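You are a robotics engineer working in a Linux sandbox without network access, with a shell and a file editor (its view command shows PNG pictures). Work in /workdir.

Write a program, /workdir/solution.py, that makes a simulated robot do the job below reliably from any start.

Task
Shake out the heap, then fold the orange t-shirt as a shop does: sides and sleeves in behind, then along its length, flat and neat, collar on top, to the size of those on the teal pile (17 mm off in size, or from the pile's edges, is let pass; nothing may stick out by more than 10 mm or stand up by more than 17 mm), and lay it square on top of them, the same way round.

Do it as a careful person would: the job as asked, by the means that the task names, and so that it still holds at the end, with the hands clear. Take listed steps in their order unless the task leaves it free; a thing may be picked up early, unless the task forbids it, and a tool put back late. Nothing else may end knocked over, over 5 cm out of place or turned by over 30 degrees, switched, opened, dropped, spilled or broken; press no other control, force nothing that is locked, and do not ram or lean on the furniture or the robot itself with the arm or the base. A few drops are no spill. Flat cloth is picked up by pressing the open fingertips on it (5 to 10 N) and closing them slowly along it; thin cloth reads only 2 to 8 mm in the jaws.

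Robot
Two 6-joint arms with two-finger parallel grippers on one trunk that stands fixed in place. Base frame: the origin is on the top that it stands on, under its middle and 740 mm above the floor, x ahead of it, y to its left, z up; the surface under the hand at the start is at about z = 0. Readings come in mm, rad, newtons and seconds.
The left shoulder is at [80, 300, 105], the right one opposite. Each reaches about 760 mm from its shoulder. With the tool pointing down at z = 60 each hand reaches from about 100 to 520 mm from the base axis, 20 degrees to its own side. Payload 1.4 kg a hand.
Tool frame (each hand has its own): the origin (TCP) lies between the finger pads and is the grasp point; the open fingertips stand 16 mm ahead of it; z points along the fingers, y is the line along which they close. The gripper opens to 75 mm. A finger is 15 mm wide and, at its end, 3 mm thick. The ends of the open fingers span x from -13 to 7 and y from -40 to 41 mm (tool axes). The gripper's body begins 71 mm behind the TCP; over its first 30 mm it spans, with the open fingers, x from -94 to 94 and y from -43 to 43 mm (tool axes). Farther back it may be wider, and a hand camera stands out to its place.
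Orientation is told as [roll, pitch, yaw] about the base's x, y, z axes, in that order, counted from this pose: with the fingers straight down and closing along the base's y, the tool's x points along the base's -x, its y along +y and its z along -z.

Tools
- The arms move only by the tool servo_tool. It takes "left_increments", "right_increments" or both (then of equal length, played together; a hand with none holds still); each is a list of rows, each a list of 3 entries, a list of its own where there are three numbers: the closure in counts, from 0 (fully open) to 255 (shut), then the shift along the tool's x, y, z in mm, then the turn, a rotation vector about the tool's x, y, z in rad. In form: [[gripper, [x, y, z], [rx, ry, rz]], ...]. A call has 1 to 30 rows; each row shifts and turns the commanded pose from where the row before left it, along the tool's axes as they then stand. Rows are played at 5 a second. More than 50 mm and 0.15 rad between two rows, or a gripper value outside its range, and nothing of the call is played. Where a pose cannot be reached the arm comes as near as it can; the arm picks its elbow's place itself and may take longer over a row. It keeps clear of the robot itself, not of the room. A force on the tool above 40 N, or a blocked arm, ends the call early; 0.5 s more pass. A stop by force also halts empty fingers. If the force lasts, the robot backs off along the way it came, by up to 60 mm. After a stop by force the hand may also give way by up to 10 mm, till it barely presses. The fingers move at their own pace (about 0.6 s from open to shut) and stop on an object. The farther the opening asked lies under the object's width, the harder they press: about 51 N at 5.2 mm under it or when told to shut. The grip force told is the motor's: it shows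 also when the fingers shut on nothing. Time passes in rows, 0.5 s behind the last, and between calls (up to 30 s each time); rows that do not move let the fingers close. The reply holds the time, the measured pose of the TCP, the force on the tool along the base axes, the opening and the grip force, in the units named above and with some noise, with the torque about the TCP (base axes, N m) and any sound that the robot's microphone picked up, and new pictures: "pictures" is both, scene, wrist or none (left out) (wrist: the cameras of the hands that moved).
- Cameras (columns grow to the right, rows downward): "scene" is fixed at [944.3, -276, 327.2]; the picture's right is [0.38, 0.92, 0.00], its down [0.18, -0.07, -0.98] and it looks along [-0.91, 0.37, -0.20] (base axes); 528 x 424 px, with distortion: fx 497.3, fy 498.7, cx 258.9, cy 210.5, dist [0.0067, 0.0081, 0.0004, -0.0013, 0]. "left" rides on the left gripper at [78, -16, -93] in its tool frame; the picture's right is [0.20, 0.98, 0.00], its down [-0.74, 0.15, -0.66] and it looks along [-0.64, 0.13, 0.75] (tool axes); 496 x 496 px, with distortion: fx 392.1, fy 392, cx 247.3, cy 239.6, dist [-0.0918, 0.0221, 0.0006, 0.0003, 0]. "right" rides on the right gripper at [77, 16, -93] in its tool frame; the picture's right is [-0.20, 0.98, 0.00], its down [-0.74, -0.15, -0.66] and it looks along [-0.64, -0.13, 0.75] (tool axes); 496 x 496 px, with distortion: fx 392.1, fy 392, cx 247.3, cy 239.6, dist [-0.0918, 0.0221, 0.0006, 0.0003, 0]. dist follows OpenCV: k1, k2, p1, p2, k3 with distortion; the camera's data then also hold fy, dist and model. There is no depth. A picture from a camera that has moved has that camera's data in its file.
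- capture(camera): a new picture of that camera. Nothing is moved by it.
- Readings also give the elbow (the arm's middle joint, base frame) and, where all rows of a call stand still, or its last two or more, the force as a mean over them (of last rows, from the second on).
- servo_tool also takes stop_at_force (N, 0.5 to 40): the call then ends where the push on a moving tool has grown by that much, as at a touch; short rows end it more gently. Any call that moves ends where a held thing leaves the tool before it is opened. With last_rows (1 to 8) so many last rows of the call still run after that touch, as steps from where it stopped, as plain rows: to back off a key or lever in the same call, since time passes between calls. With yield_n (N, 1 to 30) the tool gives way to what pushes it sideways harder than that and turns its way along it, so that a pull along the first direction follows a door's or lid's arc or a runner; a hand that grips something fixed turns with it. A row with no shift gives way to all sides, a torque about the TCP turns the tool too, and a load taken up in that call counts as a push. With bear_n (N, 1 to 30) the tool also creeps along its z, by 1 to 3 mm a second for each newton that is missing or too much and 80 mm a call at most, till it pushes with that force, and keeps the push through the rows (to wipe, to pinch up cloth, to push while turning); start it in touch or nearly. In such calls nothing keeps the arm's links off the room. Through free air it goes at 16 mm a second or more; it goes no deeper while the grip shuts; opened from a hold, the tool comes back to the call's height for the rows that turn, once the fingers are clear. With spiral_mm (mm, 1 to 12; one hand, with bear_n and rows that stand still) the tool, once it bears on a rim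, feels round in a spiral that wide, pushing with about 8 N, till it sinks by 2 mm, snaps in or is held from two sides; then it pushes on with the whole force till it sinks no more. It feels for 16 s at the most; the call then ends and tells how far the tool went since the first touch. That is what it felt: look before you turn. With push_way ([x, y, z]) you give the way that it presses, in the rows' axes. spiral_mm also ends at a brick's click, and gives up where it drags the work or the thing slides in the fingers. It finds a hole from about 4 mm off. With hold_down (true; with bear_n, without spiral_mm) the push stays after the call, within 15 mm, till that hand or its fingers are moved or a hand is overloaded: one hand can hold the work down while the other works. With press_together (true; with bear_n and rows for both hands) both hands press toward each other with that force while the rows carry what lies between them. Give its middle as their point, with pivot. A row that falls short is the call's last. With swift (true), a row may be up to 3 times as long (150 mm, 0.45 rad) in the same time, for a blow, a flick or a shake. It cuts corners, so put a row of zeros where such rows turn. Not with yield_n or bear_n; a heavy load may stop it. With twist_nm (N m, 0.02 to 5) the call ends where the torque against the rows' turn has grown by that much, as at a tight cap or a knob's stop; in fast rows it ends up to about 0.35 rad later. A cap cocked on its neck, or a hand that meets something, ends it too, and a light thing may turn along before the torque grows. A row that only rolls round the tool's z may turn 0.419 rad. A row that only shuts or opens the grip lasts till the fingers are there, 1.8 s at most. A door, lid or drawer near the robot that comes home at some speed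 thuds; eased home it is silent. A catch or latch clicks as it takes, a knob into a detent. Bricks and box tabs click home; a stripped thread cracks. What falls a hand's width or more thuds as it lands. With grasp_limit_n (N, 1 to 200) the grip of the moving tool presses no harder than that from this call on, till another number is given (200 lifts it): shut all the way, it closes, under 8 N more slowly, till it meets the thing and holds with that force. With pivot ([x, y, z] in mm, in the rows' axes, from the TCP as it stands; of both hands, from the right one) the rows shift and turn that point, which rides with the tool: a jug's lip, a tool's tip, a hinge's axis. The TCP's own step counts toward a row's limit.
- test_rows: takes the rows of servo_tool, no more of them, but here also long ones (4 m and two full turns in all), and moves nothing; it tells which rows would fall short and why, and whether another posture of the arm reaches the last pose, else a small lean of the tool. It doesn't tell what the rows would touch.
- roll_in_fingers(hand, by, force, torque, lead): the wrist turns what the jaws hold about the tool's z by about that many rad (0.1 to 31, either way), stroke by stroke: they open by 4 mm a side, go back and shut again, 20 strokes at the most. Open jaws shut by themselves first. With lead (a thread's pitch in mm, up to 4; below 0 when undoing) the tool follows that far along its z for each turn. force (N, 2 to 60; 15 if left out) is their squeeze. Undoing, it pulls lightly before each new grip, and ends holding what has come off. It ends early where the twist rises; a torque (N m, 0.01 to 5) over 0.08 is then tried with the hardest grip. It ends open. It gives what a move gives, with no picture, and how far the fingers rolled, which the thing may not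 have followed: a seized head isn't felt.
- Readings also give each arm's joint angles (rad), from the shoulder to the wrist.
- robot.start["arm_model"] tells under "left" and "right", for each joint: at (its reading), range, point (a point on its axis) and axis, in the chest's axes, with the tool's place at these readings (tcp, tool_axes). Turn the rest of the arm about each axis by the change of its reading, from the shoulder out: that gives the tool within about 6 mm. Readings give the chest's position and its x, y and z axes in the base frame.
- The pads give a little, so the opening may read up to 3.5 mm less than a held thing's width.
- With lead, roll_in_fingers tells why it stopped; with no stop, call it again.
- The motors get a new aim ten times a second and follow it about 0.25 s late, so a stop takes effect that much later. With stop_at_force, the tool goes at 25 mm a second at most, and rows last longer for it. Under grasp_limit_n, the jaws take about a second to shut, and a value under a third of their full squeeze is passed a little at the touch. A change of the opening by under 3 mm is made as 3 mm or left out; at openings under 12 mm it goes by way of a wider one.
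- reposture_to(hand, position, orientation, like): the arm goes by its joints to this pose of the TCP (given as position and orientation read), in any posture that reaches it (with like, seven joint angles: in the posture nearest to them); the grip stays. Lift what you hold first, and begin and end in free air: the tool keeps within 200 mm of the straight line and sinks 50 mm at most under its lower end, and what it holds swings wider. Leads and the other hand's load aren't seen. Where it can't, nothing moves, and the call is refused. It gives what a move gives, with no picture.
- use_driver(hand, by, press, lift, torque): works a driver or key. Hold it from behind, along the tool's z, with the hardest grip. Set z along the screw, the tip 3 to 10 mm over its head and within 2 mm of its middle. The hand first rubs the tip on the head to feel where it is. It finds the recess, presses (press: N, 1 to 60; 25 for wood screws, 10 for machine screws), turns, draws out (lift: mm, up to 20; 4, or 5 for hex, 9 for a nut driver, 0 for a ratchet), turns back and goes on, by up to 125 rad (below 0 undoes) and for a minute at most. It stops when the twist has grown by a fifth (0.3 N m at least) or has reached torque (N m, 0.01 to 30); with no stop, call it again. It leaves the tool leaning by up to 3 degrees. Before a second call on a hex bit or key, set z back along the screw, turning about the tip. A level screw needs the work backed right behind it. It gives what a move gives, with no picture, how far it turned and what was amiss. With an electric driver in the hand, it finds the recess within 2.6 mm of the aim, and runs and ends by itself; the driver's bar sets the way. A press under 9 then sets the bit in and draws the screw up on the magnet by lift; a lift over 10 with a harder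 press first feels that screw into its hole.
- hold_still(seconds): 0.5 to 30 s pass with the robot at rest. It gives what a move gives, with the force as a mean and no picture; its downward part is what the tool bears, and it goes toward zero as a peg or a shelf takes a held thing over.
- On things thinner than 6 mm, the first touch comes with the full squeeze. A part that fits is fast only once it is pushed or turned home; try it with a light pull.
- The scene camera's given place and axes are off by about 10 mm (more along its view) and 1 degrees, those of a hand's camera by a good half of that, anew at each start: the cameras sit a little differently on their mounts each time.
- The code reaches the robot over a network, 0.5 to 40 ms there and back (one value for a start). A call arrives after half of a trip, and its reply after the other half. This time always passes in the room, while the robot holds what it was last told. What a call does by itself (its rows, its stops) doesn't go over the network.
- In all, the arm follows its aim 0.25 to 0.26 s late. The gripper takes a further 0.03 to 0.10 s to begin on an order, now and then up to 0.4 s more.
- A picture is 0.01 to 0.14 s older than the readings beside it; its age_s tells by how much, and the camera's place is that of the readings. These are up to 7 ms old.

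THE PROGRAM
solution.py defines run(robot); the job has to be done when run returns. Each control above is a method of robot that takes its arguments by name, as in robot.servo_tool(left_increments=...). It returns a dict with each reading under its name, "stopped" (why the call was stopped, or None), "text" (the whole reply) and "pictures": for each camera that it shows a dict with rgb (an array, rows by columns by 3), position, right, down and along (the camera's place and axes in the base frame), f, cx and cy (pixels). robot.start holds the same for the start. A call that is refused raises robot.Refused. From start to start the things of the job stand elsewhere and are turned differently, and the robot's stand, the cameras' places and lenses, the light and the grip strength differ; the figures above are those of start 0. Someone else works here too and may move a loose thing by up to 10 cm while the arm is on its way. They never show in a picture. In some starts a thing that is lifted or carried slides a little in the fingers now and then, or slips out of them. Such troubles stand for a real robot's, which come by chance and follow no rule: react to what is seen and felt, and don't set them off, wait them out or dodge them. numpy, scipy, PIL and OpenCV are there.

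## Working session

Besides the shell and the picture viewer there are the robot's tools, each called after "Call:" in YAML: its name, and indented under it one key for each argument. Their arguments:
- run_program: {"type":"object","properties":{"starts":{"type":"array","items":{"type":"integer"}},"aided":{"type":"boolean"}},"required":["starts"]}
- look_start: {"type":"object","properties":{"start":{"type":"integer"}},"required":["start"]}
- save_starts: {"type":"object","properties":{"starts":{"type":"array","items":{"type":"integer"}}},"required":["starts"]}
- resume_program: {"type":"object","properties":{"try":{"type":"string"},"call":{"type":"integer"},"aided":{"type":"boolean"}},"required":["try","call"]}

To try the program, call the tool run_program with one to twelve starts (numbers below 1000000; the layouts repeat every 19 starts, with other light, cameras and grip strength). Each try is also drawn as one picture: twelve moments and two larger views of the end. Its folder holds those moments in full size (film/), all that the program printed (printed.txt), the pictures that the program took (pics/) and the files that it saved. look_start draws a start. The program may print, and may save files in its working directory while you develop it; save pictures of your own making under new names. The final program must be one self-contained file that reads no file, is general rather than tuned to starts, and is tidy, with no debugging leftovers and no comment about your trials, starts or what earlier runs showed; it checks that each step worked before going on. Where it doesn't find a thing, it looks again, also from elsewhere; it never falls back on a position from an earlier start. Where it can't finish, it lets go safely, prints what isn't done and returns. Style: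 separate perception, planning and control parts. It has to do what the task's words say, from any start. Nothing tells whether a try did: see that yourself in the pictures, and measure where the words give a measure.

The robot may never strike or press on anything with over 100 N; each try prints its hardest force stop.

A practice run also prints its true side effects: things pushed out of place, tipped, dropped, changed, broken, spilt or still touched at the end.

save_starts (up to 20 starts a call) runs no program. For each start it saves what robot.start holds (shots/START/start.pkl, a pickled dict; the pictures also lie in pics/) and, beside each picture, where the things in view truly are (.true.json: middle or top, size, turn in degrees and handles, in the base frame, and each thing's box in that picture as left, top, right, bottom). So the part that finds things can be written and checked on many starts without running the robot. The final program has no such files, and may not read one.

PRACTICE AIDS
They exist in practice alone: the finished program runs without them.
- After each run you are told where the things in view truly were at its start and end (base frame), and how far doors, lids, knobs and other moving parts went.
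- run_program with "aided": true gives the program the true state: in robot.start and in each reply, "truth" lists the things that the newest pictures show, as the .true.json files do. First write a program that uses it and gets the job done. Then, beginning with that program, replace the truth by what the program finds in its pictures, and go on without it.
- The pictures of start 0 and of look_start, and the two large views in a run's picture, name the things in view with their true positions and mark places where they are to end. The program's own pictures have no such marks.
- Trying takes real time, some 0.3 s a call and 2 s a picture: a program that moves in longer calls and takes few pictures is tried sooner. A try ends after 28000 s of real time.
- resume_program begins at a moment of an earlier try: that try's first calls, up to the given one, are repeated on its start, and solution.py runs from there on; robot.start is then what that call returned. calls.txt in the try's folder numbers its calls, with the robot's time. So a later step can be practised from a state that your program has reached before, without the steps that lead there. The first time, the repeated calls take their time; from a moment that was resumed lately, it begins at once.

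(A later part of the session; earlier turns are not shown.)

```bash
cd /workdir; cat src/b3_moves.py
```

```text
# ---------------------------------------------------------------- planning: the hands' courses

SIDES = {"left": 1, "right": -1}


@dataclass
class Jaws:
    """A hand at a side edge of a piece of cloth (side: 1 toward +v, -1 toward -v).

    The tips are at u, z, and v out from the middle. The fingers lean from straight down toward
    the middle, and roll about their own axis. They turn toward +u by toe within the plane of
    the pads, and by skew about the vertical. Care tells how closely these angles have to be met,
    and hold how closely the edge that lies in the fingers has to keep its way.
    """
    frame: Frame
    side: int
    u: float
    v: float
    z: float
    lean: float
    roll: float = 0.0
    toe: float = 0.0
    skew: float = 0.0
    opening: float = 0.0
    care: float = 1.0
    hold: float = 0.0

    def goal(self):
        along, across = Frame(self.frame.origin, self.frame.angle + self.side * self.skew).axes
        ahead, inward = lifted(along, 0), lifted(-self.side * across, 0)
        pointing = np.sin(self.lean) * inward - np.cos(self.lean) * UP
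        pointing = np.cos(self.toe) * pointing + np.sin(self.toe) * ahead
        closing = np.cos(self.lean) * inward + np.sin(self.lean) * UP
        closing = -self.side * (np.cos(self.roll) * closing - np.sin(self.roll) * ahead)
        closing = unit(closing - pointing * (closing @ pointing))
        edge = lifted(self.frame.axes[0], 0)
        edge_in_tool = np.array([cross(closing, pointing), closing, pointing]) @ edge
        return Goal(lifted(self.frame.world([self.u, self.side * self.v]), self.z),
                    [(TOOL_Z, pointing, 30 * self.care), (TOOL_Y, closing, 60 * self.care),
                     (edge_in_tool, edge, self.hold)], self.opening)

    def moved(self, out=0.0, up=0.0):
        """Drawn back along the fingers till it is so much farther out, and raised."""
        return replace(self, u=self.u - out * np.tan(self.skew), v=self.v + out, z=self.z + up)

    def opened(self, opening):
        """At another opening, with the lower fingertip in the same place."""
        half = (opening - self.opening) / 2
        return replace(self.moved(-half * np.cos(self.lean) * np.cos(self.skew), half * np.sin(self.lean)),
                       opening=opening)

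    def toward(self, other, steps):
        """Even steps from here to another pose."""
        def numbers(jaws, angle):
            return np.r_[jaws.frame.origin, angle, jaws.u, jaws.v, jaws.z,
                         jaws.lean, jaws.roll, jaws.toe, jaws.skew, jaws.opening, jaws.care, jaws.hold]

        angle = self.frame.angle
        ends = numbers(self, angle), numbers(other, angle + wrap(other.frame.angle - angle))
        return [Jaws(Frame(row[:2], row[2]), self.side, *row[3:]) for row in np.linspace(*ends, steps + 1)[1:]]


def goals_of(poses):
    return {hand: [jaws.goal() for jaws in course] for hand, course in poses.items()}


def upright(tip, across, opening):
    """Fingers straight down, closing along a level line."""
    return Goal(tip, [(TOOL_Y, lifted(across, 0), 150), (TOOL_Z, -UP, 20)], opening)


class SideFold:
    """One side and its sleeve folded in: the hand pinches the cuff and lays it across the back."""
    CUFF = np.array([119.0, 246.8])         # the place on the cuff's edge that is taken
    OUTWARD = unit([0.54, 0.84])
    SLEEVE = np.array([125.0, 225.0])
    SPAN, MARGIN, EASY = 29.0, 4.0, 6.0
    ORDER = (-1, 1)

    def __init__(self, side):
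        self.side, mirror = side, np.array([1, side])
        self.line, self.land = (86.0, 14.0) if side == self.ORDER[0] else (81.0, 22.0)
        self.outward, self.sleeve = self.OUTWARD * mirror, self.SLEEVE * mirror
        self.inner = self.CUFF * mirror - (self.SPAN + self.MARGIN) * self.outward
        self.edge = np.array([self.outward[1], -self.outward[0]])
        self.onward = self.outward * [-1, 1]

    def grip(self, sleeve, share_open):
        """The inner finger stays in its place while the outer one closes on it."""
        middle = sleeve.world(self.inner + self.outward * self.SPAN * share_open / 2)
        return upright(lifted(middle, 2.0), self.outward @ sleeve.axes, self.SPAN * share_open)

    def course(self, shirt, sleeve, tool, start, held, steps):
        """Goals over the shirt for a tool that stands at the start and holds this point of the pattern."""
        end = shirt.world([held[0] - 15, self.side * (2 * self.line + 10) - held[1]])
        first = bearing(self.edge @ sleeve.axes)
        swing = wrap(bearing((self.edge * [1, -1]) @ shirt.axes) - first)
        edge_in_tool, goals = tool.T @ lifted(heading(first), 0), []
        for time in np.linspace(0, 1, steps + 1)[1:]:
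            share, rise = (1 - np.cos(np.pi * time)) / 2, np.sin(np.pi * time)
            tip = lifted(start + share * (end - start) + 20 * rise * shirt.axes[0], 4 + (self.land - 4) * time + 50 * rise)
            pointing = unit(lifted(np.tan(0.7 * time) * self.onward @ shirt.axes, -1))
            goals.append(Goal(tip, [(edge_in_tool, lifted(heading(first + swing * share), 0), 40),
                                    (TOOL_Z, pointing, 20)]))
        return goals

    def outline(self, shirt):
        """The whole move in a few goals."""
        across = lifted(self.outward @ shirt.axes, 0)
        tool = np.c_[cross(across, -UP), across, -UP]
        return [self.grip(shirt, 0.5)] + self.course(shirt, shirt, tool, shirt.world(self.inner), self.inner, 5)

    def plan(self, postures, shirt, limit):
        """The least cost, and the hand that does it at that."""
        return min((postures.search({hand: self.outline(shirt)}, limit)[0], hand) for hand in HANDS)


class CollarFold:
    """The strip folded in half: both hands pinch its shoulders and take them over to the hem."""
    GRIP_U, LEAN, OPENING, MARGIN, BITE = 48.0, 0.5, 36.0, 7.0, 9.0
    HEIGHT, BEYOND, POWER, EASY = 105.0, 44.0, 2.2, 24.0

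    def __init__(self, strip):
        self.length = strip.length
        self.open = {hand: Jaws(strip.collar, side, self.GRIP_U, strip.width / 2 + self.MARGIN, 1.0, self.LEAN, np.pi)
                     .opened(self.OPENING) for hand, side in SIDES.items()}
        self.held = {hand: replace(jaws, v=strip.width / 2 - self.BITE, z=24.0, lean=0.6, opening=0.0)
                     for hand, jaws in self.open.items()}

    def arch(self, steps):
        """Over to the hem, rolling with the cloth."""
        courses = {hand: [] for hand in HANDS}
        for (hand, held), angle in itertools.product(self.held.items(), np.linspace(0, np.pi, steps + 1)[1:]):
            foot = held.z if angle < np.pi / 2 else 26.0
            way = heading(angle) / np.linalg.norm(heading(angle), self.POWER)
            courses[hand].append(replace(
                held, u=held.u + (self.length + self.BEYOND - 2 * held.u) * (1 - way[0]) / 2,
                z=foot + (self.HEIGHT - foot) * way[1], lean=np.interp(angle, [0, 1.57, 3.14], [held.lean, 1.2, 1.15]),
                roll=np.interp(angle, [0, 1.57, 2.3, 3.14], [np.pi, 1.57, 1.1, 0.1])))
        return courses

    def outline(self):
        arch = self.arch(8)
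        return goals_of({hand: [self.open[hand], self.held[hand]] + arch[hand] + [arch[hand][-1].moved(40, 6)]
                         for hand in HANDS})


class Carry:
    """The packet taken by the middle of its sides and carried slack, so that it hangs as a stiff trough."""
    LEAN, OPENING, GAP, BITE, DEEPER, PUSH = 1.25, 54.0, 12.0, 22.0, 16.0, 1.5
    GRIP_U, SLACK, HEIGHT, HOLD, EASY = -6.0, 20.0, 140.0, 150.0, 25.0
    LEAD = np.array([6.0, -3.0])            # the packet settles short of where the hands lay it
    STRETCH = 6.0                           # by which the cloth and the arm give before a drawn packet follows
    TOES = np.arange(-0.6, 0.85, 0.2)

    def __init__(self, arms, packet, pile, toes, inset=0.0):
        half = min(packet.width, pile.width + 2) / 2 - inset        # its upper half may overhang the lower one
        self.arms, self.gap = arms, self.GAP + packet.width / 2 - half
        self.edge = {hand: Jaws(packet.frame, SIDES[hand], self.GRIP_U - self.BITE * np.tan(toe), half, 1.0, self.LEAN, skew=toe)
                     for hand, toe in toes.items()}
        self.held = {hand: edge.moved(-self.BITE, 22.0) for hand, edge in self.edge.items()}
        self.square = {hand: Jaws(pile.frame.at(self.LEAD), SIDES[hand], self.GRIP_U, half - self.BITE, PILE_TOP + 18, 1.2,
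                                  toe=toe, care=0.5, hold=self.HOLD) for hand, toe in toes.items()}
        self.laid = self.within_reach(self.square)

    @classmethod
    def best_toes(cls, postures, packet, pile):
        """How each hand best stands at its side of the pile: as nearly square as its arm allows."""
        def outline(toes):
            return cls(postures.arms, packet, pile, toes).outline()

        def alone(hand, toe):
            return min((option[0] for option in postures.beginnings(hand, outline({hand: toe})[hand])), default=np.inf)

        left, right = ({toe: alone(hand, toe) for toe in cls.TOES} for hand in HANDS)
        least = {pair: 10 * np.abs(pair).sum() + max(left[pair[0]], right[pair[1]])
                 for pair in itertools.product(cls.TOES, repeat=2)}
        lowest, best = np.inf, None
        for pair in sorted(least, key=least.get)[:40]:
            if least[pair] < lowest:
                total = 10 * np.abs(pair).sum() + postures.search(outline(dict(zip(HANDS, pair))))[0]
                if total < lowest:
                    lowest, best = total, dict(zip(HANDS, pair))
        return best

    def within_reach(self, poses):
        """These poses, shifted together as far as it takes for both arms to reach them."""
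        shift = sum(self.arms[hand].overreach(jaws.goal().tip) for hand, jaws in poses.items())
        return {hand: replace(jaws, frame=Frame(jaws.frame.origin - shift, jaws.frame.angle)) for hand, jaws in poses.items()}

    def short_hand(self):
        """The hand that can't reach its side of the pile, if there is one."""
        return next((hand for hand, jaws in self.square.items()
                     if np.linalg.norm(self.arms[hand].overreach(jaws.goal().tip)) > 4), None)

    def scooping(self, depth, up=0.0, share_open=1.0):
        """The hands with their lower fingers so far in under the packet's sides."""
        return {hand: replace(edge.moved(-depth, up).opened(self.OPENING * share_open), care=4 if share_open == 1 else 1)
                for hand, edge in self.edge.items()}

    def slack(self, poses, z):
        return self.within_reach({hand: replace(jaws, z=z, v=jaws.v - self.SLACK, lean=0.8, toe=self.laid[hand].toe,
                                                skew=0.0, care=0.4, hold=self.HOLD) for hand, jaws in poses.items()})

    def outline(self):
        up, over = self.slack(self.held, self.HEIGHT), self.slack(self.laid, self.HEIGHT)
        return goals_of({hand: [self.scooping(-self.gap)[hand], self.scooping(self.BITE + self.DEEPER)[hand], up[hand]]
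                         + up[hand].toward(over[hand], 4) + [laid, replace(laid.moved(40, 10), hold=0.0)]
                         for hand, laid in self.laid.items()})


@dataclass
class Slide:
    """Cloth pressed and taken along over the table from one frame to another.

    Presses: for each hand, its point and the bearing of its fingers' line, in the cloth's frame.
    """
    start: Frame
    end: Frame
    presses: dict
    z: float
    opening: float = FULL_OPEN

    @property
    def radius(self):
        return max(130.0, *(np.linalg.norm(point) for point, _ in self.presses.values()))

    def courses(self, steps):
        return {hand: [upright(lifted(frame.world(point), self.z), heading(frame.angle + line), self.opening)
                       for frame in self.start.toward(self.end, steps)] for hand, (point, line) in self.presses.items()}

    def outline(self):
        return self.courses(2 + int(abs(self.end.angle - self.start.angle) / 0.7))


def in_pairs(spots):
    """Each spot on a piece, after its mirror image on the other side."""
    return np.array([[u, side * v] for u, v in spots for side in (-1, 1)])


def pile_as_balls(pile):
    spots = itertools.product(np.linspace(-95, 95, 5), np.linspace(-75, 75, 4))
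    return np.array([[*pile.frame.world(spot), PILE_TOP - 25, 30.0] for spot in spots])
```

```bash
cd /workdir; cat src/e_skills.py; cat src/b4_room.py
```

```text
class Hands:
    """What the hands do to cloth: pinch, scoop, let go, pat and slide."""
    FEASIBLE = 110.0

    def __init__(self, driver, eyes):
        self.driver, self.eyes, self.postures = driver, eyes, driver.postures
        self.flipped, self.bias = (), {}

    def paths(self, courses, start=None):
        """Joint paths along goals, with the fingers' order and the corrections found for this move."""
        fitted = {hand: [(goal.flipped() if hand in self.flipped else goal).shifted(self.bias[hand]) for goal in course]
                  for hand, course in courses.items()}
        return self.postures.follow(fitted, start or self.driver.aim)[0]

    def move(self, courses, push=0.0):
        """Follow goals, pressing down with so many newtons. Returns whether that ran to its end."""
        arms = self.driver.arms
        return self.driver.play({hand: [(arms[hand].pressing(q, push), opening) for q, opening in path]
                                 for hand, path in self.paths(courses).items()})

    def glide(self, first, second, steps):
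        return self.move(goals_of({hand: first[hand].toward(second[hand], steps) + [second[hand]] for hand in first}))

    def correct(self, goals, axes=(1, 1, 0)):
        """Aim the next moves off by most of what the hands now miss these goals by."""
        for hand, goal in goals.items():
            self.bias[hand] = self.bias[hand] + 0.7 * np.clip(goal.tip - self.driver.pose(hand)[0], -12, 12) * axes

    def prepare(self, outline, height=70.0):
        """Choose the postures for a move and park the idle hand. Returns the readings above its beginning."""
        self.eyes.park(*(hand for hand in HANDS if hand not in outline))
        cost, q, self.flipped = self.postures.search(outline)
        if cost > self.FEASIBLE:
            raise Trouble("the arms cannot reach")
        self.bias = {hand: np.zeros(3) for hand in HANDS}
        rising = {hand: [course[0].shifted(z * UP) for z in (height / 2, height)] for hand, course in outline.items()}
        return {hand: path[-1][0] for hand, path in self.paths(rising, {**self.driver.aim, **q}).items()}

    def begin(self, outline, height=70.0):
        """Bring the hands to hover over the beginning of a move."""
        first = {hand: course[0] for hand, course in outline.items()}
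        lowest = height + min(goal.tip[2] for goal in first.values())
        if not self.driver.travel(self.prepare(outline, height), {hand: goal.opening for hand, goal in first.items()}, lowest):
            raise Trouble("the way was blocked")

    def descend(self, goals, last=14.0):
        """Come down to just over these goals, and take out what the hands miss them by."""
        arrived = self.move({hand: [goal.shifted(z * UP) for z in (45, 30, last, last)] for hand, goal in goals.items()})
        self.correct(goals)
        return arrived

    def holding(self, thinnest, thickest=np.inf, hands=HANDS):
        return all(thinnest < self.driver.width(hand) < thickest for hand in hands)

    def pinch(self, hand, grip):
        """Press the open fingertips on the cloth and close them slowly. Returns where the inner one landed."""
        self.descend({hand: grip(1.0)})
        self.move({hand: [grip(1.0)]})
        self.move({hand: [grip(1.0)] * 2}, 7.0)
        outward = unit(grip(1.0).tip - grip(0.0).tip)
        landed = self.driver.pose(hand)[0] - outward * self.driver.width(hand) / 2
        self.move({hand: [grip(share).shifted(-8 * outward) for share in (*np.linspace(1, 0, 7)[1:], 0)]}, 7.0)
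        return landed[:2]

    def nip(self, fold):
        """Stand the outer fingers on the table beside the cloth's edges, close them over those, and lift a little."""
        shut = {hand: replace(jaws.moved(-6), opening=0.0) for hand, jaws in fold.open.items()}
        return (self.descend({hand: jaws.goal() for hand, jaws in fold.open.items()})
                and self.move(goals_of({hand: [jaws.moved(0, 6), jaws, jaws] for hand, jaws in fold.open.items()}), 0.5)
                and self.move(goals_of({hand: jaws.toward(shut[hand], 6) + [shut[hand]]
                                        for hand, jaws in fold.open.items()}), 1.0)
                and self.glide(shut, fold.held, 3))

    def scoop(self, carry):
        """Slide the lower fingers under the packet's sides, close the upper ones down on it, and lift a little."""
        def course(poses):
            return goals_of({hand: [pose[hand] for pose in poses] for hand in HANDS})

        deepest = carry.BITE + carry.DEEPER         # the cloth's edge gives way at first, before it rides up
        going_in = [carry.scooping(depth) for depth in (-carry.gap, *np.linspace(-carry.gap, deepest, 10), deepest,
                                                        *np.linspace(deepest, carry.BITE, 3))]
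        closing = [carry.scooping(carry.BITE, 0, share) for share in (*np.linspace(1, 0, 8)[1:], 0)]
        return (self.descend({hand: jaws.goal() for hand, jaws in going_in[0].items()}, 10.0)
                and self.move(course(going_in), carry.PUSH) and self.move(course(closing), 2.0)
                and self.glide(carry.scooping(carry.BITE, 3, 0), carry.held, 4))

    def slip_out(self, poses, out=45.0, rise=6.0):
        """Open the upper fingers and draw the lower ones out from under the cloth's sides."""
        courses = {}
        for hand, jaws in poses.items():
            wide = replace(jaws.opened(26.0), care=1.0)
            away = replace(wide, u=wide.u - out * np.sin(wide.toe + wide.skew), v=wide.v + out * np.cos(wide.toe + wide.skew),
                           z=wide.z + rise)
            courses[hand] = jaws.toward(wide, 2) + [wide] + wide.toward(away, 6) + away.toward(away.moved(5, 70), 2)
        self.move(goals_of(courses))

    def let_go(self, hand, way):
        """Open a pinch and draw the fingers back out of the cloth."""
        driver = self.driver
        driver.play({hand: driver.still(hand, 2, 34.0)})
        back = driver.aimed(hand)[0] + lifted(30 * way, 15)
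        driver.follow({hand: driver.straight(hand, back, 4) + driver.straight(hand, back + 50 * UP, 1)})

    def pat(self, points, z, height, force=6.0):
        """Press the cloth flat at these points, with the hand that reaches them best."""
        driver, options = self.driver, []
        for hand in HANDS:
            arm, stands, total = driver.arms[hand], [], 0.0
            for point in points:
                goal = Goal(lifted(point, z), [(TOOL_Y, cross(UP, lifted(unit(point - arm.foot), 0)), 60), (TOOL_Z, -UP, 20)])
                q, miss, cost = self.postures.solve({hand: goal}, {hand: arm.seed(point, 0.0)}, stay=1.0)
                total += min(10 * miss + cost, 100)
                if 10 * miss + cost < 40:
                    stands.append((goal.tip, q[hand]))
            options.append((total, hand, stands))
        _, hand, stands = min(options, key=lambda option: option[0])
        arm, path = driver.arms[hand], []
        for tip, low in stands:
            tool = arm.true_pose(low)[1]
            wishes = [(TOOL_Y, tool[:, 1], 60), (TOOL_Z, tool[:, 2], 20)]
            near, middle, top = (self.postures.solve({hand: Goal(tip + up * UP, wishes)}, {hand: low})[0][hand]
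                                 for up in (6, 0.45 * height, height))
            press = arm.pressing(low, force)
            path += [(q, 20.0) for q in (top, top, middle, near, press, press, middle, top)]
        self.eyes.park(other_hand(hand))
        if path and driver.travel({hand: path[0][0]}, {hand: 20.0}, z + height + 25):
            driver.play({hand: path})

    def slide(self, slide, force):
        """Press on the cloth and take it along over the table. Returns whether that ran to its end."""
        self.begin(slide.outline())
        steps = int(max(np.linalg.norm(slide.end.origin - slide.start.origin) / 12,
                        abs(slide.end.angle - slide.start.angle) * slide.radius / 12)) + 2
        courses = slide.courses(steps)
        done = (self.descend({hand: course[0] for hand, course in courses.items()}, 25.0)
                and self.move({hand: [course[0].shifted(8 * UP)] for hand, course in courses.items()})
                and self.move({hand: course[:1] + course + course[-1:] for hand, course in courses.items()}, force))
        self.rise(*courses)
        return done

    def rise(self, *hands, opening=None):
        """Stop pressing and go straight up."""
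        driver = self.driver
        tips = {hand: driver.pose(hand)[0] for hand in hands}
        driver.follow({hand: [goal for up in (5, 12, 35, 75) for goal in driver.straight(hand, tip + up * UP, 1, opening)]
                       for hand, tip in tips.items()})

    def put_down(self):
        """Lower what the hands may hold, open them and go clear."""
        driver = self.driver
        tips = {hand: driver.aimed(hand)[0] for hand in HANDS if driver.opening[hand] < 5}
        if tips:
            driver.follow({hand: driver.straight(hand, lifted(tip, min(tip[2], PILE_TOP + 25)), 8) for hand, tip in tips.items()})
            driver.play({hand: driver.still(hand, 3, 30.0) for hand in tips})
            driver.follow({hand: driver.straight(hand, driver.aimed(hand)[0] - 45 * driver.aimed(hand)[1][:, 2], 5) for hand in tips})
            self.rise(*tips)
        self.eyes.park(*HANDS)


# ---------------------------------------------------------------- planning: where the cloth should lie

class Room:
    """Finds places for the cloth: on the table, clear of the robot and the pile, and handy for the arms."""
    PLATE = np.array([[-40, -98], [40, -98], [40, 0], [40, 98], [-40, 98]])
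    OVERHANG, CLEAR = 30.0, 8.0

    def __init__(self, arms, shirt):
        self.postures = Postures(arms, body_gap=30.0)
        pole = Postures.POLE[0, :2] + 45 * heading(np.linspace(-1.5, 1.5, 7)).T
        self.robot = np.vstack([pole] + [arm.foot + self.PLATE for arm in arms.values()])
        self.table = self.taken = np.vstack([self.robot, shirt.world(OUTLINE)])

    def set_pile(self, pile):
        """The table is known to reach all round the robot, the pile and the shirt's first place."""
        corners = pile.frame.world(pile.outline * 1.08)
        self.taken = np.vstack([self.robot, *np.linspace(corners, np.roll(corners, 1, 0), 6)])
        self.table = cv2.convexHull(np.float32(np.vstack([self.table, corners])))[:, 0].astype(float)
        self.postures.obstacles = pile_as_balls(pile)

    def holds(self, frame, outline, clear=CLEAR):
        if nearest_edge(frame.world(outline), self.table)[0].max() > self.OVERHANG:
            return False
        return all(cv2.pointPolygonTest(np.float32(outline), point, True) < -clear
                   for point in frame.local(self.taken).tolist())

    def best_place(self, frame, outline, angles, shifts, strains, limit):
        """The frame in which the greatest of the strains and the way there are least; None if all pass the limit."""
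        corners, middle = frame.world(outline), (outline.min(0) + outline.max(0)) / 2
        places = [Frame(frame.world(middle) + shift, frame.angle + angle).at(-middle)
                  for *shift, angle in itertools.product(shifts, shifts, angles)]
        efforts = np.array([0.15 * np.linalg.norm(place.world(outline) - corners, axis=1).mean() for place in places])
        best, lowest = None, np.inf
        for k in np.argsort(efforts):
            bound = min(limit, lowest - efforts[k] - 3)
            if bound <= 0:
                break
            if self.holds(places[k], outline) and self.holds(frame.toward(places[k], 2)[1], outline, -20.0):
                strain = worst_strain(strains, self.postures, places[k], bound)
                if strain < bound:
                    best, lowest = places[k], strain + efforts[k]
        return best


def side_strain(side):
    """A strain tells how much more a move costs, with the cloth in some frame, than where it is easy."""
    return lambda postures, shirt, limit: SideFold(side).plan(postures, shirt, limit + SideFold.EASY)[0] - SideFold.EASY


def collar_strain(length, width, middle=0.0):
    def strain(postures, frame, limit):
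        outline = CollarFold(Piece(frame.at([middle, 0]), length, width)).outline()
        return postures.search(outline, limit + CollarFold.EASY)[0] - CollarFold.EASY
    return strain


def carry_strain(packet, pile, toes):
    def strain(postures, frame, limit):
        outline = Carry(postures.arms, replace(packet, frame=frame), pile, toes).outline()
        return postures.search(outline, limit + Carry.EASY)[0] - Carry.EASY
    return strain


def tolerant(strain, angle):
    """The strain that is left if the cloth ends up turned by this much either way."""
    def either_way(postures, frame, limit):
        first = strain(postures, frame.at([0, 0], angle), limit)
        return first if first >= limit else max(first, strain(postures, frame.at([0, 0], -angle), limit))
    return either_way


def worst_strain(strains, postures, frame, limit):
    worst = 0.0
    for strain in strains:
        if worst < limit:
            worst = max(worst, strain(postures, frame, limit))
    return worst


def plan_slide(postures, piece, end, z):
    """How a piece is best taken to another frame: pulled by two hands, or else by one that leads it."""
    start, inner = piece.frame, np.array([piece.length, piece.width]) / 2 - 40
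    way = start.toward(end, 2)[1].axes @ (end.origin - start.origin)
    options = []
    if piece.length < 300:                  # the fingers stand on its two ridges, not in the groove between them
        options += [(20 * abs(lag - 0.2), {hand: (np.zeros(2), np.pi / 2 - lag * np.sign(end.angle - start.angle))})
                    for hand in HANDS for lag in (0.0, 0.2, 0.45)]
    else:
        points = [inner * (u, v) for u in (-0.8, -0.3, 0.3, 1) for v in ((-1, 1) if piece.width > 250 else (0,))]
        for pair in itertools.permutations(points, 2):
            if np.linalg.norm(pair[0] - pair[1]) > 200:
                pulled = cv2.convexHull(np.float32([*pair, *(point - 10 * way for point in pair)]))
                pushed = [min(0, cv2.pointPolygonTest(pulled, corner, True)) for corner in piece.outline.tolist()]
                options += [(0.2 * np.linalg.norm(pushed), dict(zip(HANDS, zip(pair, (line, line)))))
                            for line in (0.0, np.pi / 2)]
        moment = (end.angle - start.angle) * (piece.length ** 2 + piece.width ** 2) / 12
        for point in itertools.product(*np.linspace(-inner, inner, 9).T):
            astray = abs(point[0] * way[1] - point[1] * way[0] - moment) - 0.4 * way @ point
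            options += [(170 + 0.5 * astray / max(np.linalg.norm(way), 1.0), {hand: (np.array(point), 0.0)})
                        for hand in HANDS]
    best, lowest = None, np.inf
    for penalty, presses in sorted(options, key=lambda option: option[0]):
        if penalty < lowest:
            slide = Slide(start, end, presses, z)
            cost = postures.search(slide.outline(), 40.0)[0]
            if cost < 40 and cost + penalty < lowest:
                best, lowest = slide, cost + penalty
    return best
```

```bash
cd /workdir; cat src/a_head.py; cat src/b2_plan.py
```

```text
"""Fold the orange t-shirt as a shop does and lay it on the teal pile."""
import itertools
from dataclasses import dataclass, replace

import cv2
import numpy as np
from scipy.spatial.transform import Rotation

HANDS = ("left", "right")
UP = np.array([0.0, 0.0, 1.0])
TOOL_DOWN = np.diag([-1.0, 1.0, -1.0])
TIP = np.array([0.0, 0.0, 16.0])        # the point between the fingertips, tool axes
FULL_OPEN = 75.0


class Trouble(Exception):
    """A step that could not be done."""


# ---------------------------------------------------------------- geometry

def cross(a, b):
    return np.stack([a[..., 1] * b[..., 2] - a[..., 2] * b[..., 1],
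                     a[..., 2] * b[..., 0] - a[..., 0] * b[..., 2],
                     a[..., 0] * b[..., 1] - a[..., 1] * b[..., 0]], -1)


def turn(vector):
    """Rotation matrix of a rotation vector."""
    return cv2.Rodrigues(np.asarray(vector, float))[0]


def turn_between(first, second):
    """Rotation vector, in the outer frame, that takes one orientation to another."""
    return Rotation.from_matrix(second @ first.T).as_rotvec()


def unit(vector):
    return np.asarray(vector, float) / np.linalg.norm(vector)


def heading(angle):
    return np.array([np.cos(angle), np.sin(angle)])


def bearing(vector):
    return float(np.arctan2(vector[1], vector[0]))


def wrap(angle):
    return (angle + np.pi) % (2 * np.pi) - np.pi


def lifted(point, z):
    return np.array([point[0], point[1], z], float)


@dataclass
class Frame:
    """A frame on the table. For a shirt, u runs from the collar to the hem and v across."""
    origin: np.ndarray
    angle: float

    @property
    def axes(self):
        return np.array([heading(self.angle), heading(self.angle + np.pi / 2)])

    def world(self, uv):
        return np.asarray(uv, float) @ self.axes + self.origin

    def local(self, xy):
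        return (np.asarray(xy, float)[..., :2] - self.origin) @ self.axes.T

    def at(self, uv, angle=0.0):
        """The frame that lies at this place of this one, turned by an angle."""
        return Frame(self.world(uv), self.angle + angle)

    def toward(self, other, steps):
        """Even steps from this frame to another, both included."""
        ends = (np.r_[frame.origin, frame.angle] for frame in (self, other))
        return [Frame(row[:2], row[2]) for row in np.linspace(*ends, steps + 1)]


@dataclass
class Piece:
    """Folded cloth: a rectangle about the origin of its frame, with the collar toward -u."""
    frame: Frame
    length: float
    width: float

    @property
    def outline(self):
        return np.array([[1, 1], [-1, 1], [-1, -1], [1, -1]]) * [self.length, self.width] / 2

    @property
    def collar(self):
        return self.frame.at([-self.length / 2, 0])


def nearest_edge(points, polygon):
    """For each point: distance outside the nearest edge's line, its normal, and the plain distance."""
    along = np.roll(polygon, -1, 0) - polygon
    offset = points[:, None] - polygon
    share = np.clip((offset * along).sum(2) / (along * along).sum(1), 0, 1)
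    offset = offset - share[..., None] * along
    distance = np.linalg.norm(offset, axis=2)
    row, edge = np.arange(len(points)), distance.argmin(1)
    normal = np.c_[along[edge, 1], -along[edge, 0]]
    normal /= np.linalg.norm(normal, axis=1)[:, None]
    return (offset[row, edge] * normal).sum(1), normal, distance[row, edge]


class Arm:
    """Kinematics of one arm, as its motors read it and as it truly stands.

    The errors are: joint offsets (6), the camera's shift and turn on its mount (6),
    the foot's shift (3) and tilt (2), and the gains of the first four joints (4).
    """
    JOINTS = [0, 1, 3, 4, 5, 6]
    SPREAD = np.r_[0.015, 0.015, 0.02, 0.05, 0.04, 0.06, 4, 4, 7, [0.012] * 3, [25] * 3, [0.005] * 2, [0.005] * 4]
    USUAL = np.r_[0, 0.006, -0.003, np.zeros(11), 3, 0, -0.013, 0, 0.0065, 0.0054, 0]
    FLEX = np.array([0, 0.0010, 0.0025, 0.0035, 0.005, 0.007])     # rad for each N m of weight
    PLAY = 0.004                                                   # rad
    MASSES = np.array([1.2, 1.0, 1.3])
    STIFFNESS = np.array([80.0, 80, 80, 10, 10, 10])               # N m for each rad
    REACH = 781.0                                                  # of the fingertips, from the foot
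    PARK = np.array([-0.45, -0.15, 1.6, 1.4, 1.57, 0.0])           # readings of an arm that is idle

    def __init__(self, model, chest):
        self.home = np.array(model["at"])[self.JOINTS]
        self.limits = np.array(model["range"])[self.JOINTS]
        self.limits[1, 0] = -0.7            # the elbow stays off what is behind the robot
        self.limits[2, 0] = 0.45            # a straight arm follows its aim badly
        self.points = np.array(model["point"])[self.JOINTS] + chest
        self.axes = np.array([unit(model["axis"][j]) for j in self.JOINTS])
        self.tcp = np.array(model["tcp"]) + chest
        self.tool = Rotation.from_matrix(np.array(model["tool_axes"]).T).as_matrix()
        self.foot = self.points[0, :2]
        self.errors = self.USUAL

    def chain(self, q):
        """TCP, tool axes, joint points and joint axes by the motors' readings."""
        rotation, shift, points, axes = np.eye(3), np.zeros(3), [], []
        for point, axis, angle in zip(self.points, self.axes, q - self.home):
            points.append(rotation @ point + shift)
            axes.append(rotation @ axis)
            rotation = rotation @ turn(axis * angle)
            shift = points[-1] - rotation @ point
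        return rotation @ self.tcp + shift, rotation @ self.tool, np.array(points), np.array(axes)

    def posture(self, q, chain=None):
        """All that the errors' effect depends on at these readings."""
        tcp, _, points, axes = chain or self.chain(q)
        centres = np.array([points[1] + points[2], points[2] + points[3], points[4] + tcp]) / 2
        borne = np.arange(6)[:, None] <= np.array([1, 2, 5])
        lever = (cross(centres - points[:, None], -0.0098 * UP) * axes[:, None]).sum(2)
        return q, points, axes, (lever * borne) @ self.MASSES

    def correction(self, posture, errors=None):
        """Rotation and shift that take the hand from where it is read to where it is."""
        errors = self.errors if errors is None else errors
        q, points, axes, torque = posture
        slip = errors[:6] + self.FLEX * torque + np.r_[errors[17:21], 0, 0] * (q - self.home)
        rotation = turn([errors[15], errors[16], 0])
        shift = points[0] - rotation @ points[0] + errors[12:15]
        for point, axis, angle in zip(points, axes, slip):
            fixed = rotation @ point + shift
            rotation = rotation @ turn(axis * angle)
            shift = fixed - rotation @ point
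        return rotation, shift

    def true_pose(self, q):
        """Where the fingertips are, and the tool's axes."""
        tcp, tool, _, _ = chain = self.chain(q)
        rotation, shift = self.correction(self.posture(q, chain))
        return rotation @ (tcp + tool @ TIP) + shift, rotation @ tool

    def pressing(self, q, newtons):
        """Readings to ask for so that the soft joints, held at q, push the fingertips down with this force."""
        tcp, tool, points, axes = self.chain(q)
        return q + cross(axes, tcp + tool @ TIP - points) @ (-newtons * UP) / 1000 / self.STIFFNESS

    def overreach(self, point):
        """The part of the way from the foot to this point that lies beyond the arm's reach."""
        way = point[:2] - self.foot - self.errors[12:14]
        return way * max(0.0, 1 - self.REACH / np.linalg.norm(way))

    def seed(self, tip, roll):
        """Readings from which the solver finds the usual posture for this place."""
        return np.array([bearing(tip[:2] - self.foot) * self.axes[0, 2], 0.3, 1.7, 0.9, 1.57, np.clip(roll, -3, 3)])


# ---------------------------------------------------------------- planning: postures

TOOL_X, TOOL_Y, TOOL_Z = np.eye(3)


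def bounded_step(normal, gradient, low, high):
    """The step toward a quadratic cost's minimum; one by one, parts that would pass a bound are held at it."""
    step, free = np.zeros(len(gradient)), np.ones(len(gradient), bool)
    while free.any():
        step[free] = -np.linalg.solve(normal[free][:, free], gradient[free] + normal[free][:, ~free] @ step[~free])
        over = np.maximum(low - step, step - high)
        if over.max() <= 0:
            break
        worst = over.argmax()
        step[worst], free[worst] = np.clip(step[worst], low[worst], high[worst]), False
    return step


@dataclass
class Goal:
    """A place for the fingertips, and wishes: (tool axis, way it should point, weight in mm per rad)."""
    tip: np.ndarray
    wishes: list
    opening: float = 0.0
    firm: tuple = (5.0, 5.0, 5.0)

    def shifted(self, offset):
        return replace(self, tip=self.tip + offset)

    def flipped(self):
        """The same goal with the two fingers changed over."""
        return replace(self, wishes=[(axis * [-1, -1, 1], way, weight) for axis, way, weight in self.wishes])


class Body:
    """An arm at given readings as a set of balls, with how the joints move them."""
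    HAND = np.array([[-44, 0, -140], [-44, 0, -90], [-60, 22, -85], [-60, -22, -85], [-20, 0, -35],
                     [30, 0, -110], [78, 0, -93], [0, 0, 5]], float)
    RADII = np.array([45, 45, 65, 62, 36, 36, 44, 62, 40, 40, 40, 45, 45, 45, 45, 35, 35, 22, 15, 30, 12.0])
    MOVED = np.arange(6) < np.array([0, 0, 0, 1, 2, 2, 2, 2, 3, 3, 3, 3, 4] + [6] * 8)[:, None]
    BASE, WRIST = slice(0, 7), slice(12, None)

    def __init__(self, arm, q):
        tcp, tool, points, axes = chain = arm.chain(q)
        rotation, shift = arm.correction(arm.posture(q, chain))
        self.tip, self.tool = rotation @ (tcp + tool @ TIP) + shift, rotation @ tool
        foot, forearm = lifted(arm.foot, 0), points[3] - points[2]
        share = np.array([[0.25], [0.5], [0.75], [1.0]])
        self.balls = np.vstack([foot + [[0, -70, 0], [0, 70, 0], [0, 0, 35]], points[1],
                                points[1] + share * (points[2] - points[1]),
                                points[2] + share * forearm + (1 - share) * 55 * unit(cross(forearm, axes[2])),
                                points[4], tcp + self.HAND @ tool.T])
        self.heights = self.balls @ rotation[2] + shift[2]
        self.motion = cross(axes, self.balls[:, None] - points) * self.MOVED[..., None]
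        self.tip_motion, self.axes = cross(axes, self.tip - points), axes


class Postures:
    """Finds joint readings that meet goals and keep clear of the robot, the table and the pile."""
    POLE = np.array([[14 - 0.084 * z, 0, z, 30] for z in range(0, 560, 40)])
    ARM_GAP, TABLE_GAP, JOINT_GAP, FINGER = 38.0, 6.0, 0.1, 20.0

    def __init__(self, arms, body_gap=18.0):
        self.arms, self.body_gap, self.obstacles = arms, body_gap, np.zeros((0, 4))
        self.reach = 102.0 + body_gap, 800.0

    def terms(self, bodies, goals):
        """Weighted misfits and their slopes by both arms' joints; the hard ones and the soft ones."""
        hard, soft = [], []

        def add(kind, misfit, weight, **slopes_by_hand):
            slope = np.zeros((len(misfit), 12))
            for name, block in slopes_by_hand.items():
                slope[:, 6 * HANDS.index(name):][:, :6] = block
            kind.append(weight * np.c_[misfit, slope])

        def too_near(first, radii, second, gap):
            offset = first[:, None] - second[:, :3]
            distance = np.linalg.norm(offset, axis=2)
            short = distance - radii[:, None] - second[:, 3] - gap
            i, j = np.nonzero(short < 0)
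            return i, j, short[i, j], (offset[i, j] / distance[i, j, None])[:, None]

        for hand, goal in goals.items():
            body = bodies[hand]
            add(hard, body.tip - goal.tip, np.c_[list(goal.firm)], **{hand: body.tip_motion.T})
            for axis, way, weight in goal.wishes:
                now = body.tool @ axis
                add(soft, now - way, weight, **{hand: cross(body.axes, now).T})
            balls, radii, motion = (part[Body.WRIST] for part in (body.balls, Body.RADII, body.motion))
            i, j, short, way = too_near(balls, radii, np.c_[body.balls, Body.RADII][Body.BASE], self.body_gap)
            add(hard, short, 3, **{hand: ((motion[i] - body.motion[j]) * way).sum(2)})
            i, _, short, way = too_near(body.balls[4:], Body.RADII[4:], self.POLE, self.body_gap)
            add(hard, short, 3, **{hand: (body.motion[4:][i] * way).sum(2)})
            i, _, short, way = too_near(balls[:-1], radii[:-1], self.obstacles, self.TABLE_GAP)
            add(hard, short, 3, **{hand: (motion[i] * way).sum(2)})
            if goal.tip[2] < PILE_TOP:
                fingers = body.tip + np.outer([1, -1], body.tool[:, 1]) * goal.opening / 2
                _, _, short, way = too_near(fingers, np.full(2, self.FINGER), self.obstacles, self.TABLE_GAP)
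                add(hard, short, 3, **{hand: (body.tip_motion * way).sum(2)})
            short = (body.heights - Body.RADII)[Body.WRIST][:-1] - self.TABLE_GAP
            add(hard, short[short < 0], 3, **{hand: motion[:-1][short < 0, :, 2]})
        if len(bodies) == 2:
            left, right = bodies["left"], bodies["right"]
            i, j, short, way = too_near(left.balls, Body.RADII, np.c_[right.balls, Body.RADII], self.ARM_GAP)
            add(hard, short, 3, left=(left.motion[i] * way).sum(2), right=-(right.motion[j] * way).sum(2))
        return np.vstack(hard), np.vstack([np.zeros((0, 13))] + soft)

    def solve(self, goals, start, rounds=25, stay=6.0):
        """Readings near the start that meet the goals, how far they miss (about mm), and the wishes' cost.

        Hands that have a start but no goal stand still and are kept clear of.
        """
        moving = [hand for hand in HANDS if hand in goals]
        columns = 1 + np.flatnonzero(np.repeat([hand in goals for hand in HANDS], 6))
        low, high = (np.vstack([self.arms[hand].limits for hand in moving]) + [self.JOINT_GAP, -self.JOINT_GAP]).T
        first = np.concatenate([start[hand] for hand in moving])
        bodies = {hand: Body(self.arms[hand], q) for hand, q in start.items() if hand not in goals}
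        q, best, damping = np.clip(first, low, high), None, 400.0
        for _ in range(rounds):
            bodies.update({hand: Body(self.arms[hand], part) for hand, part in zip(moving, q.reshape(-1, 6))})
            hard, soft = self.terms(bodies, goals)
            cost = hard[:, 0] @ hard[:, 0] + soft[:, 0] @ soft[:, 0] + stay ** 2 * (q - first) @ (q - first)
            if best is None or cost < best[0]:
                settled = best is not None and damping < 1000 and best[0] - cost < 0.01 * cost + 0.02
                best, damping = (cost, q, hard, soft), damping / 3
                if settled:
                    break
            else:
                damping = damping * 6 + 300
            _, q, hard, soft = best
            terms = np.vstack([hard, soft])
            slope = terms[:, columns]
            change = bounded_step(slope.T @ slope + (damping + stay ** 2) * np.eye(len(q)),
                                  slope.T @ terms[:, 0] + stay ** 2 * (q - first), low - q, high - q)
            q = q + change * min(1.0, 0.35 / max(np.abs(change).max(), 1e-9))
        _, q, hard, soft = best
        return {**start, **dict(zip(moving, q.reshape(-1, 6)))}, np.linalg.norm(hard[:, 0]) / 3, np.linalg.norm(soft[:, 0])

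    def cleared(self, hand, q):
        """These readings, changed only as far as it takes to keep the arm clear."""
        goal = Goal(self.arms[hand].true_pose(q)[0], [], firm=(0.1, 0.1, 0.1))
        return self.solve({hand: goal}, {hand: q}, stay=40.0)[0][hand]

    def follow(self, courses, start):
        """Paths along the hands' lists of goals, with the worst miss and the worst cost on the way."""
        paths, q, miss, cost = {hand: [] for hand in courses}, start, 0.0, 0.0
        for goals in zip(*courses.values()):
            q, this_miss, this_cost = self.solve(dict(zip(courses, goals)), q)
            miss, cost = max(miss, this_miss), max(cost, this_cost)
            for hand, goal in zip(courses, goals):
                paths[hand].append((q[hand], goal.opening))
        return paths, miss, cost

    def search(self, courses, limit=300.0):
        """The best way to begin these courses: its cost, its readings, and the hands that do it flipped.

        A hand that has no course is taken to be parked.
        """
        options, best = {}, (np.inf, None, ())
        for hand, course in courses.items():
            options[hand] = self.beginnings(hand, course, limit)
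            if not options[hand]:
                return best
        for choice in sorted(itertools.product(*options.values()), key=lambda parts: max(p[0] for p in parts)):
            if max(part[0] for part in choice) < best[0]:
                start = {**dict.fromkeys(HANDS, Arm.PARK), **{hand: part[1] for hand, part in zip(courses, choice)}}
                flipped = [hand for hand, part in zip(courses, choice) if part[2]]
                paths, miss, cost = self.follow({hand: [goal.flipped() if hand in flipped else goal for goal in course]
                                                 for hand, course in courses.items()}, start)
                if 10 * miss + cost < best[0]:
                    best = 10 * miss + cost, {hand: path[0][0] for hand, path in paths.items()}, flipped
        return best

    def beginnings(self, hand, course, limit=300.0):
        """Ways for one hand alone to begin a course: (cost, readings, flipped)."""
        arm, first, found = self.arms[hand], course[0], []
        if not all(self.reach[0] < np.linalg.norm(goal.tip[:2] - arm.foot) < self.reach[1] for goal in course):
            return found
        rough = replace(first, wishes=[wish for wish in first.wishes if not wish[0][:2].any()])
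        q = self.solve({hand: rough}, {hand: arm.seed(first.tip, 0.0)}, stay=1.0)[0][hand]
        _, tool, _, axes = arm.chain(q)
        for flipped in (False, True):
            goals = [goal.flipped() if flipped else goal for goal in course]
            axis, way, _ = next(wish for wish in goals[0].wishes if not wish[0][2])
            roll = wrap(q[5] + np.arctan2(cross(tool @ axis, way) @ axes[5], (tool @ axis) @ way))
            if abs(roll) < 2.7:
                start, miss, cost = self.solve({hand: goals[0]}, {hand: np.r_[q[:5], roll]}, 40, stay=1.0)
                if 10 * miss + cost < limit:
                    _, miss, cost = self.follow({hand: goals}, start)
                    found.append((10 * miss + cost, start[hand], flipped))
        return [option for option in found if option[0] < limit]

    def transit(self, ends, start, lowest):
        """Paths through free air to the end readings: evenly by the joints, bent round what is in the way."""
        paths, miss, q = {hand: [] for hand in ends}, 0.0, dict(start)
        count = int(max(np.abs(ends[hand] - start[hand]).max() for hand in ends) / 0.25) + 1
        for left in range(count, 1, -1):
            q.update({hand: q[hand] + (ends[hand] - q[hand]) / left for hand in ends})
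            tips = {hand: self.arms[hand].true_pose(q[hand])[0] for hand in ends}
            goals = {hand: Goal(lifted(tip, max(tip[2], lowest)), [], firm=(0.1, 0.1, 5.0 * (tip[2] < lowest) + 0.1))
                     for hand, tip in tips.items()}
            q, this_miss, _ = self.solve(goals, q, stay=40.0)
            miss = max(miss, this_miss)
            for hand in ends:
                paths[hand].append(q[hand])
        return {hand: paths[hand] + [ends[hand]] for hand in ends}, miss
```

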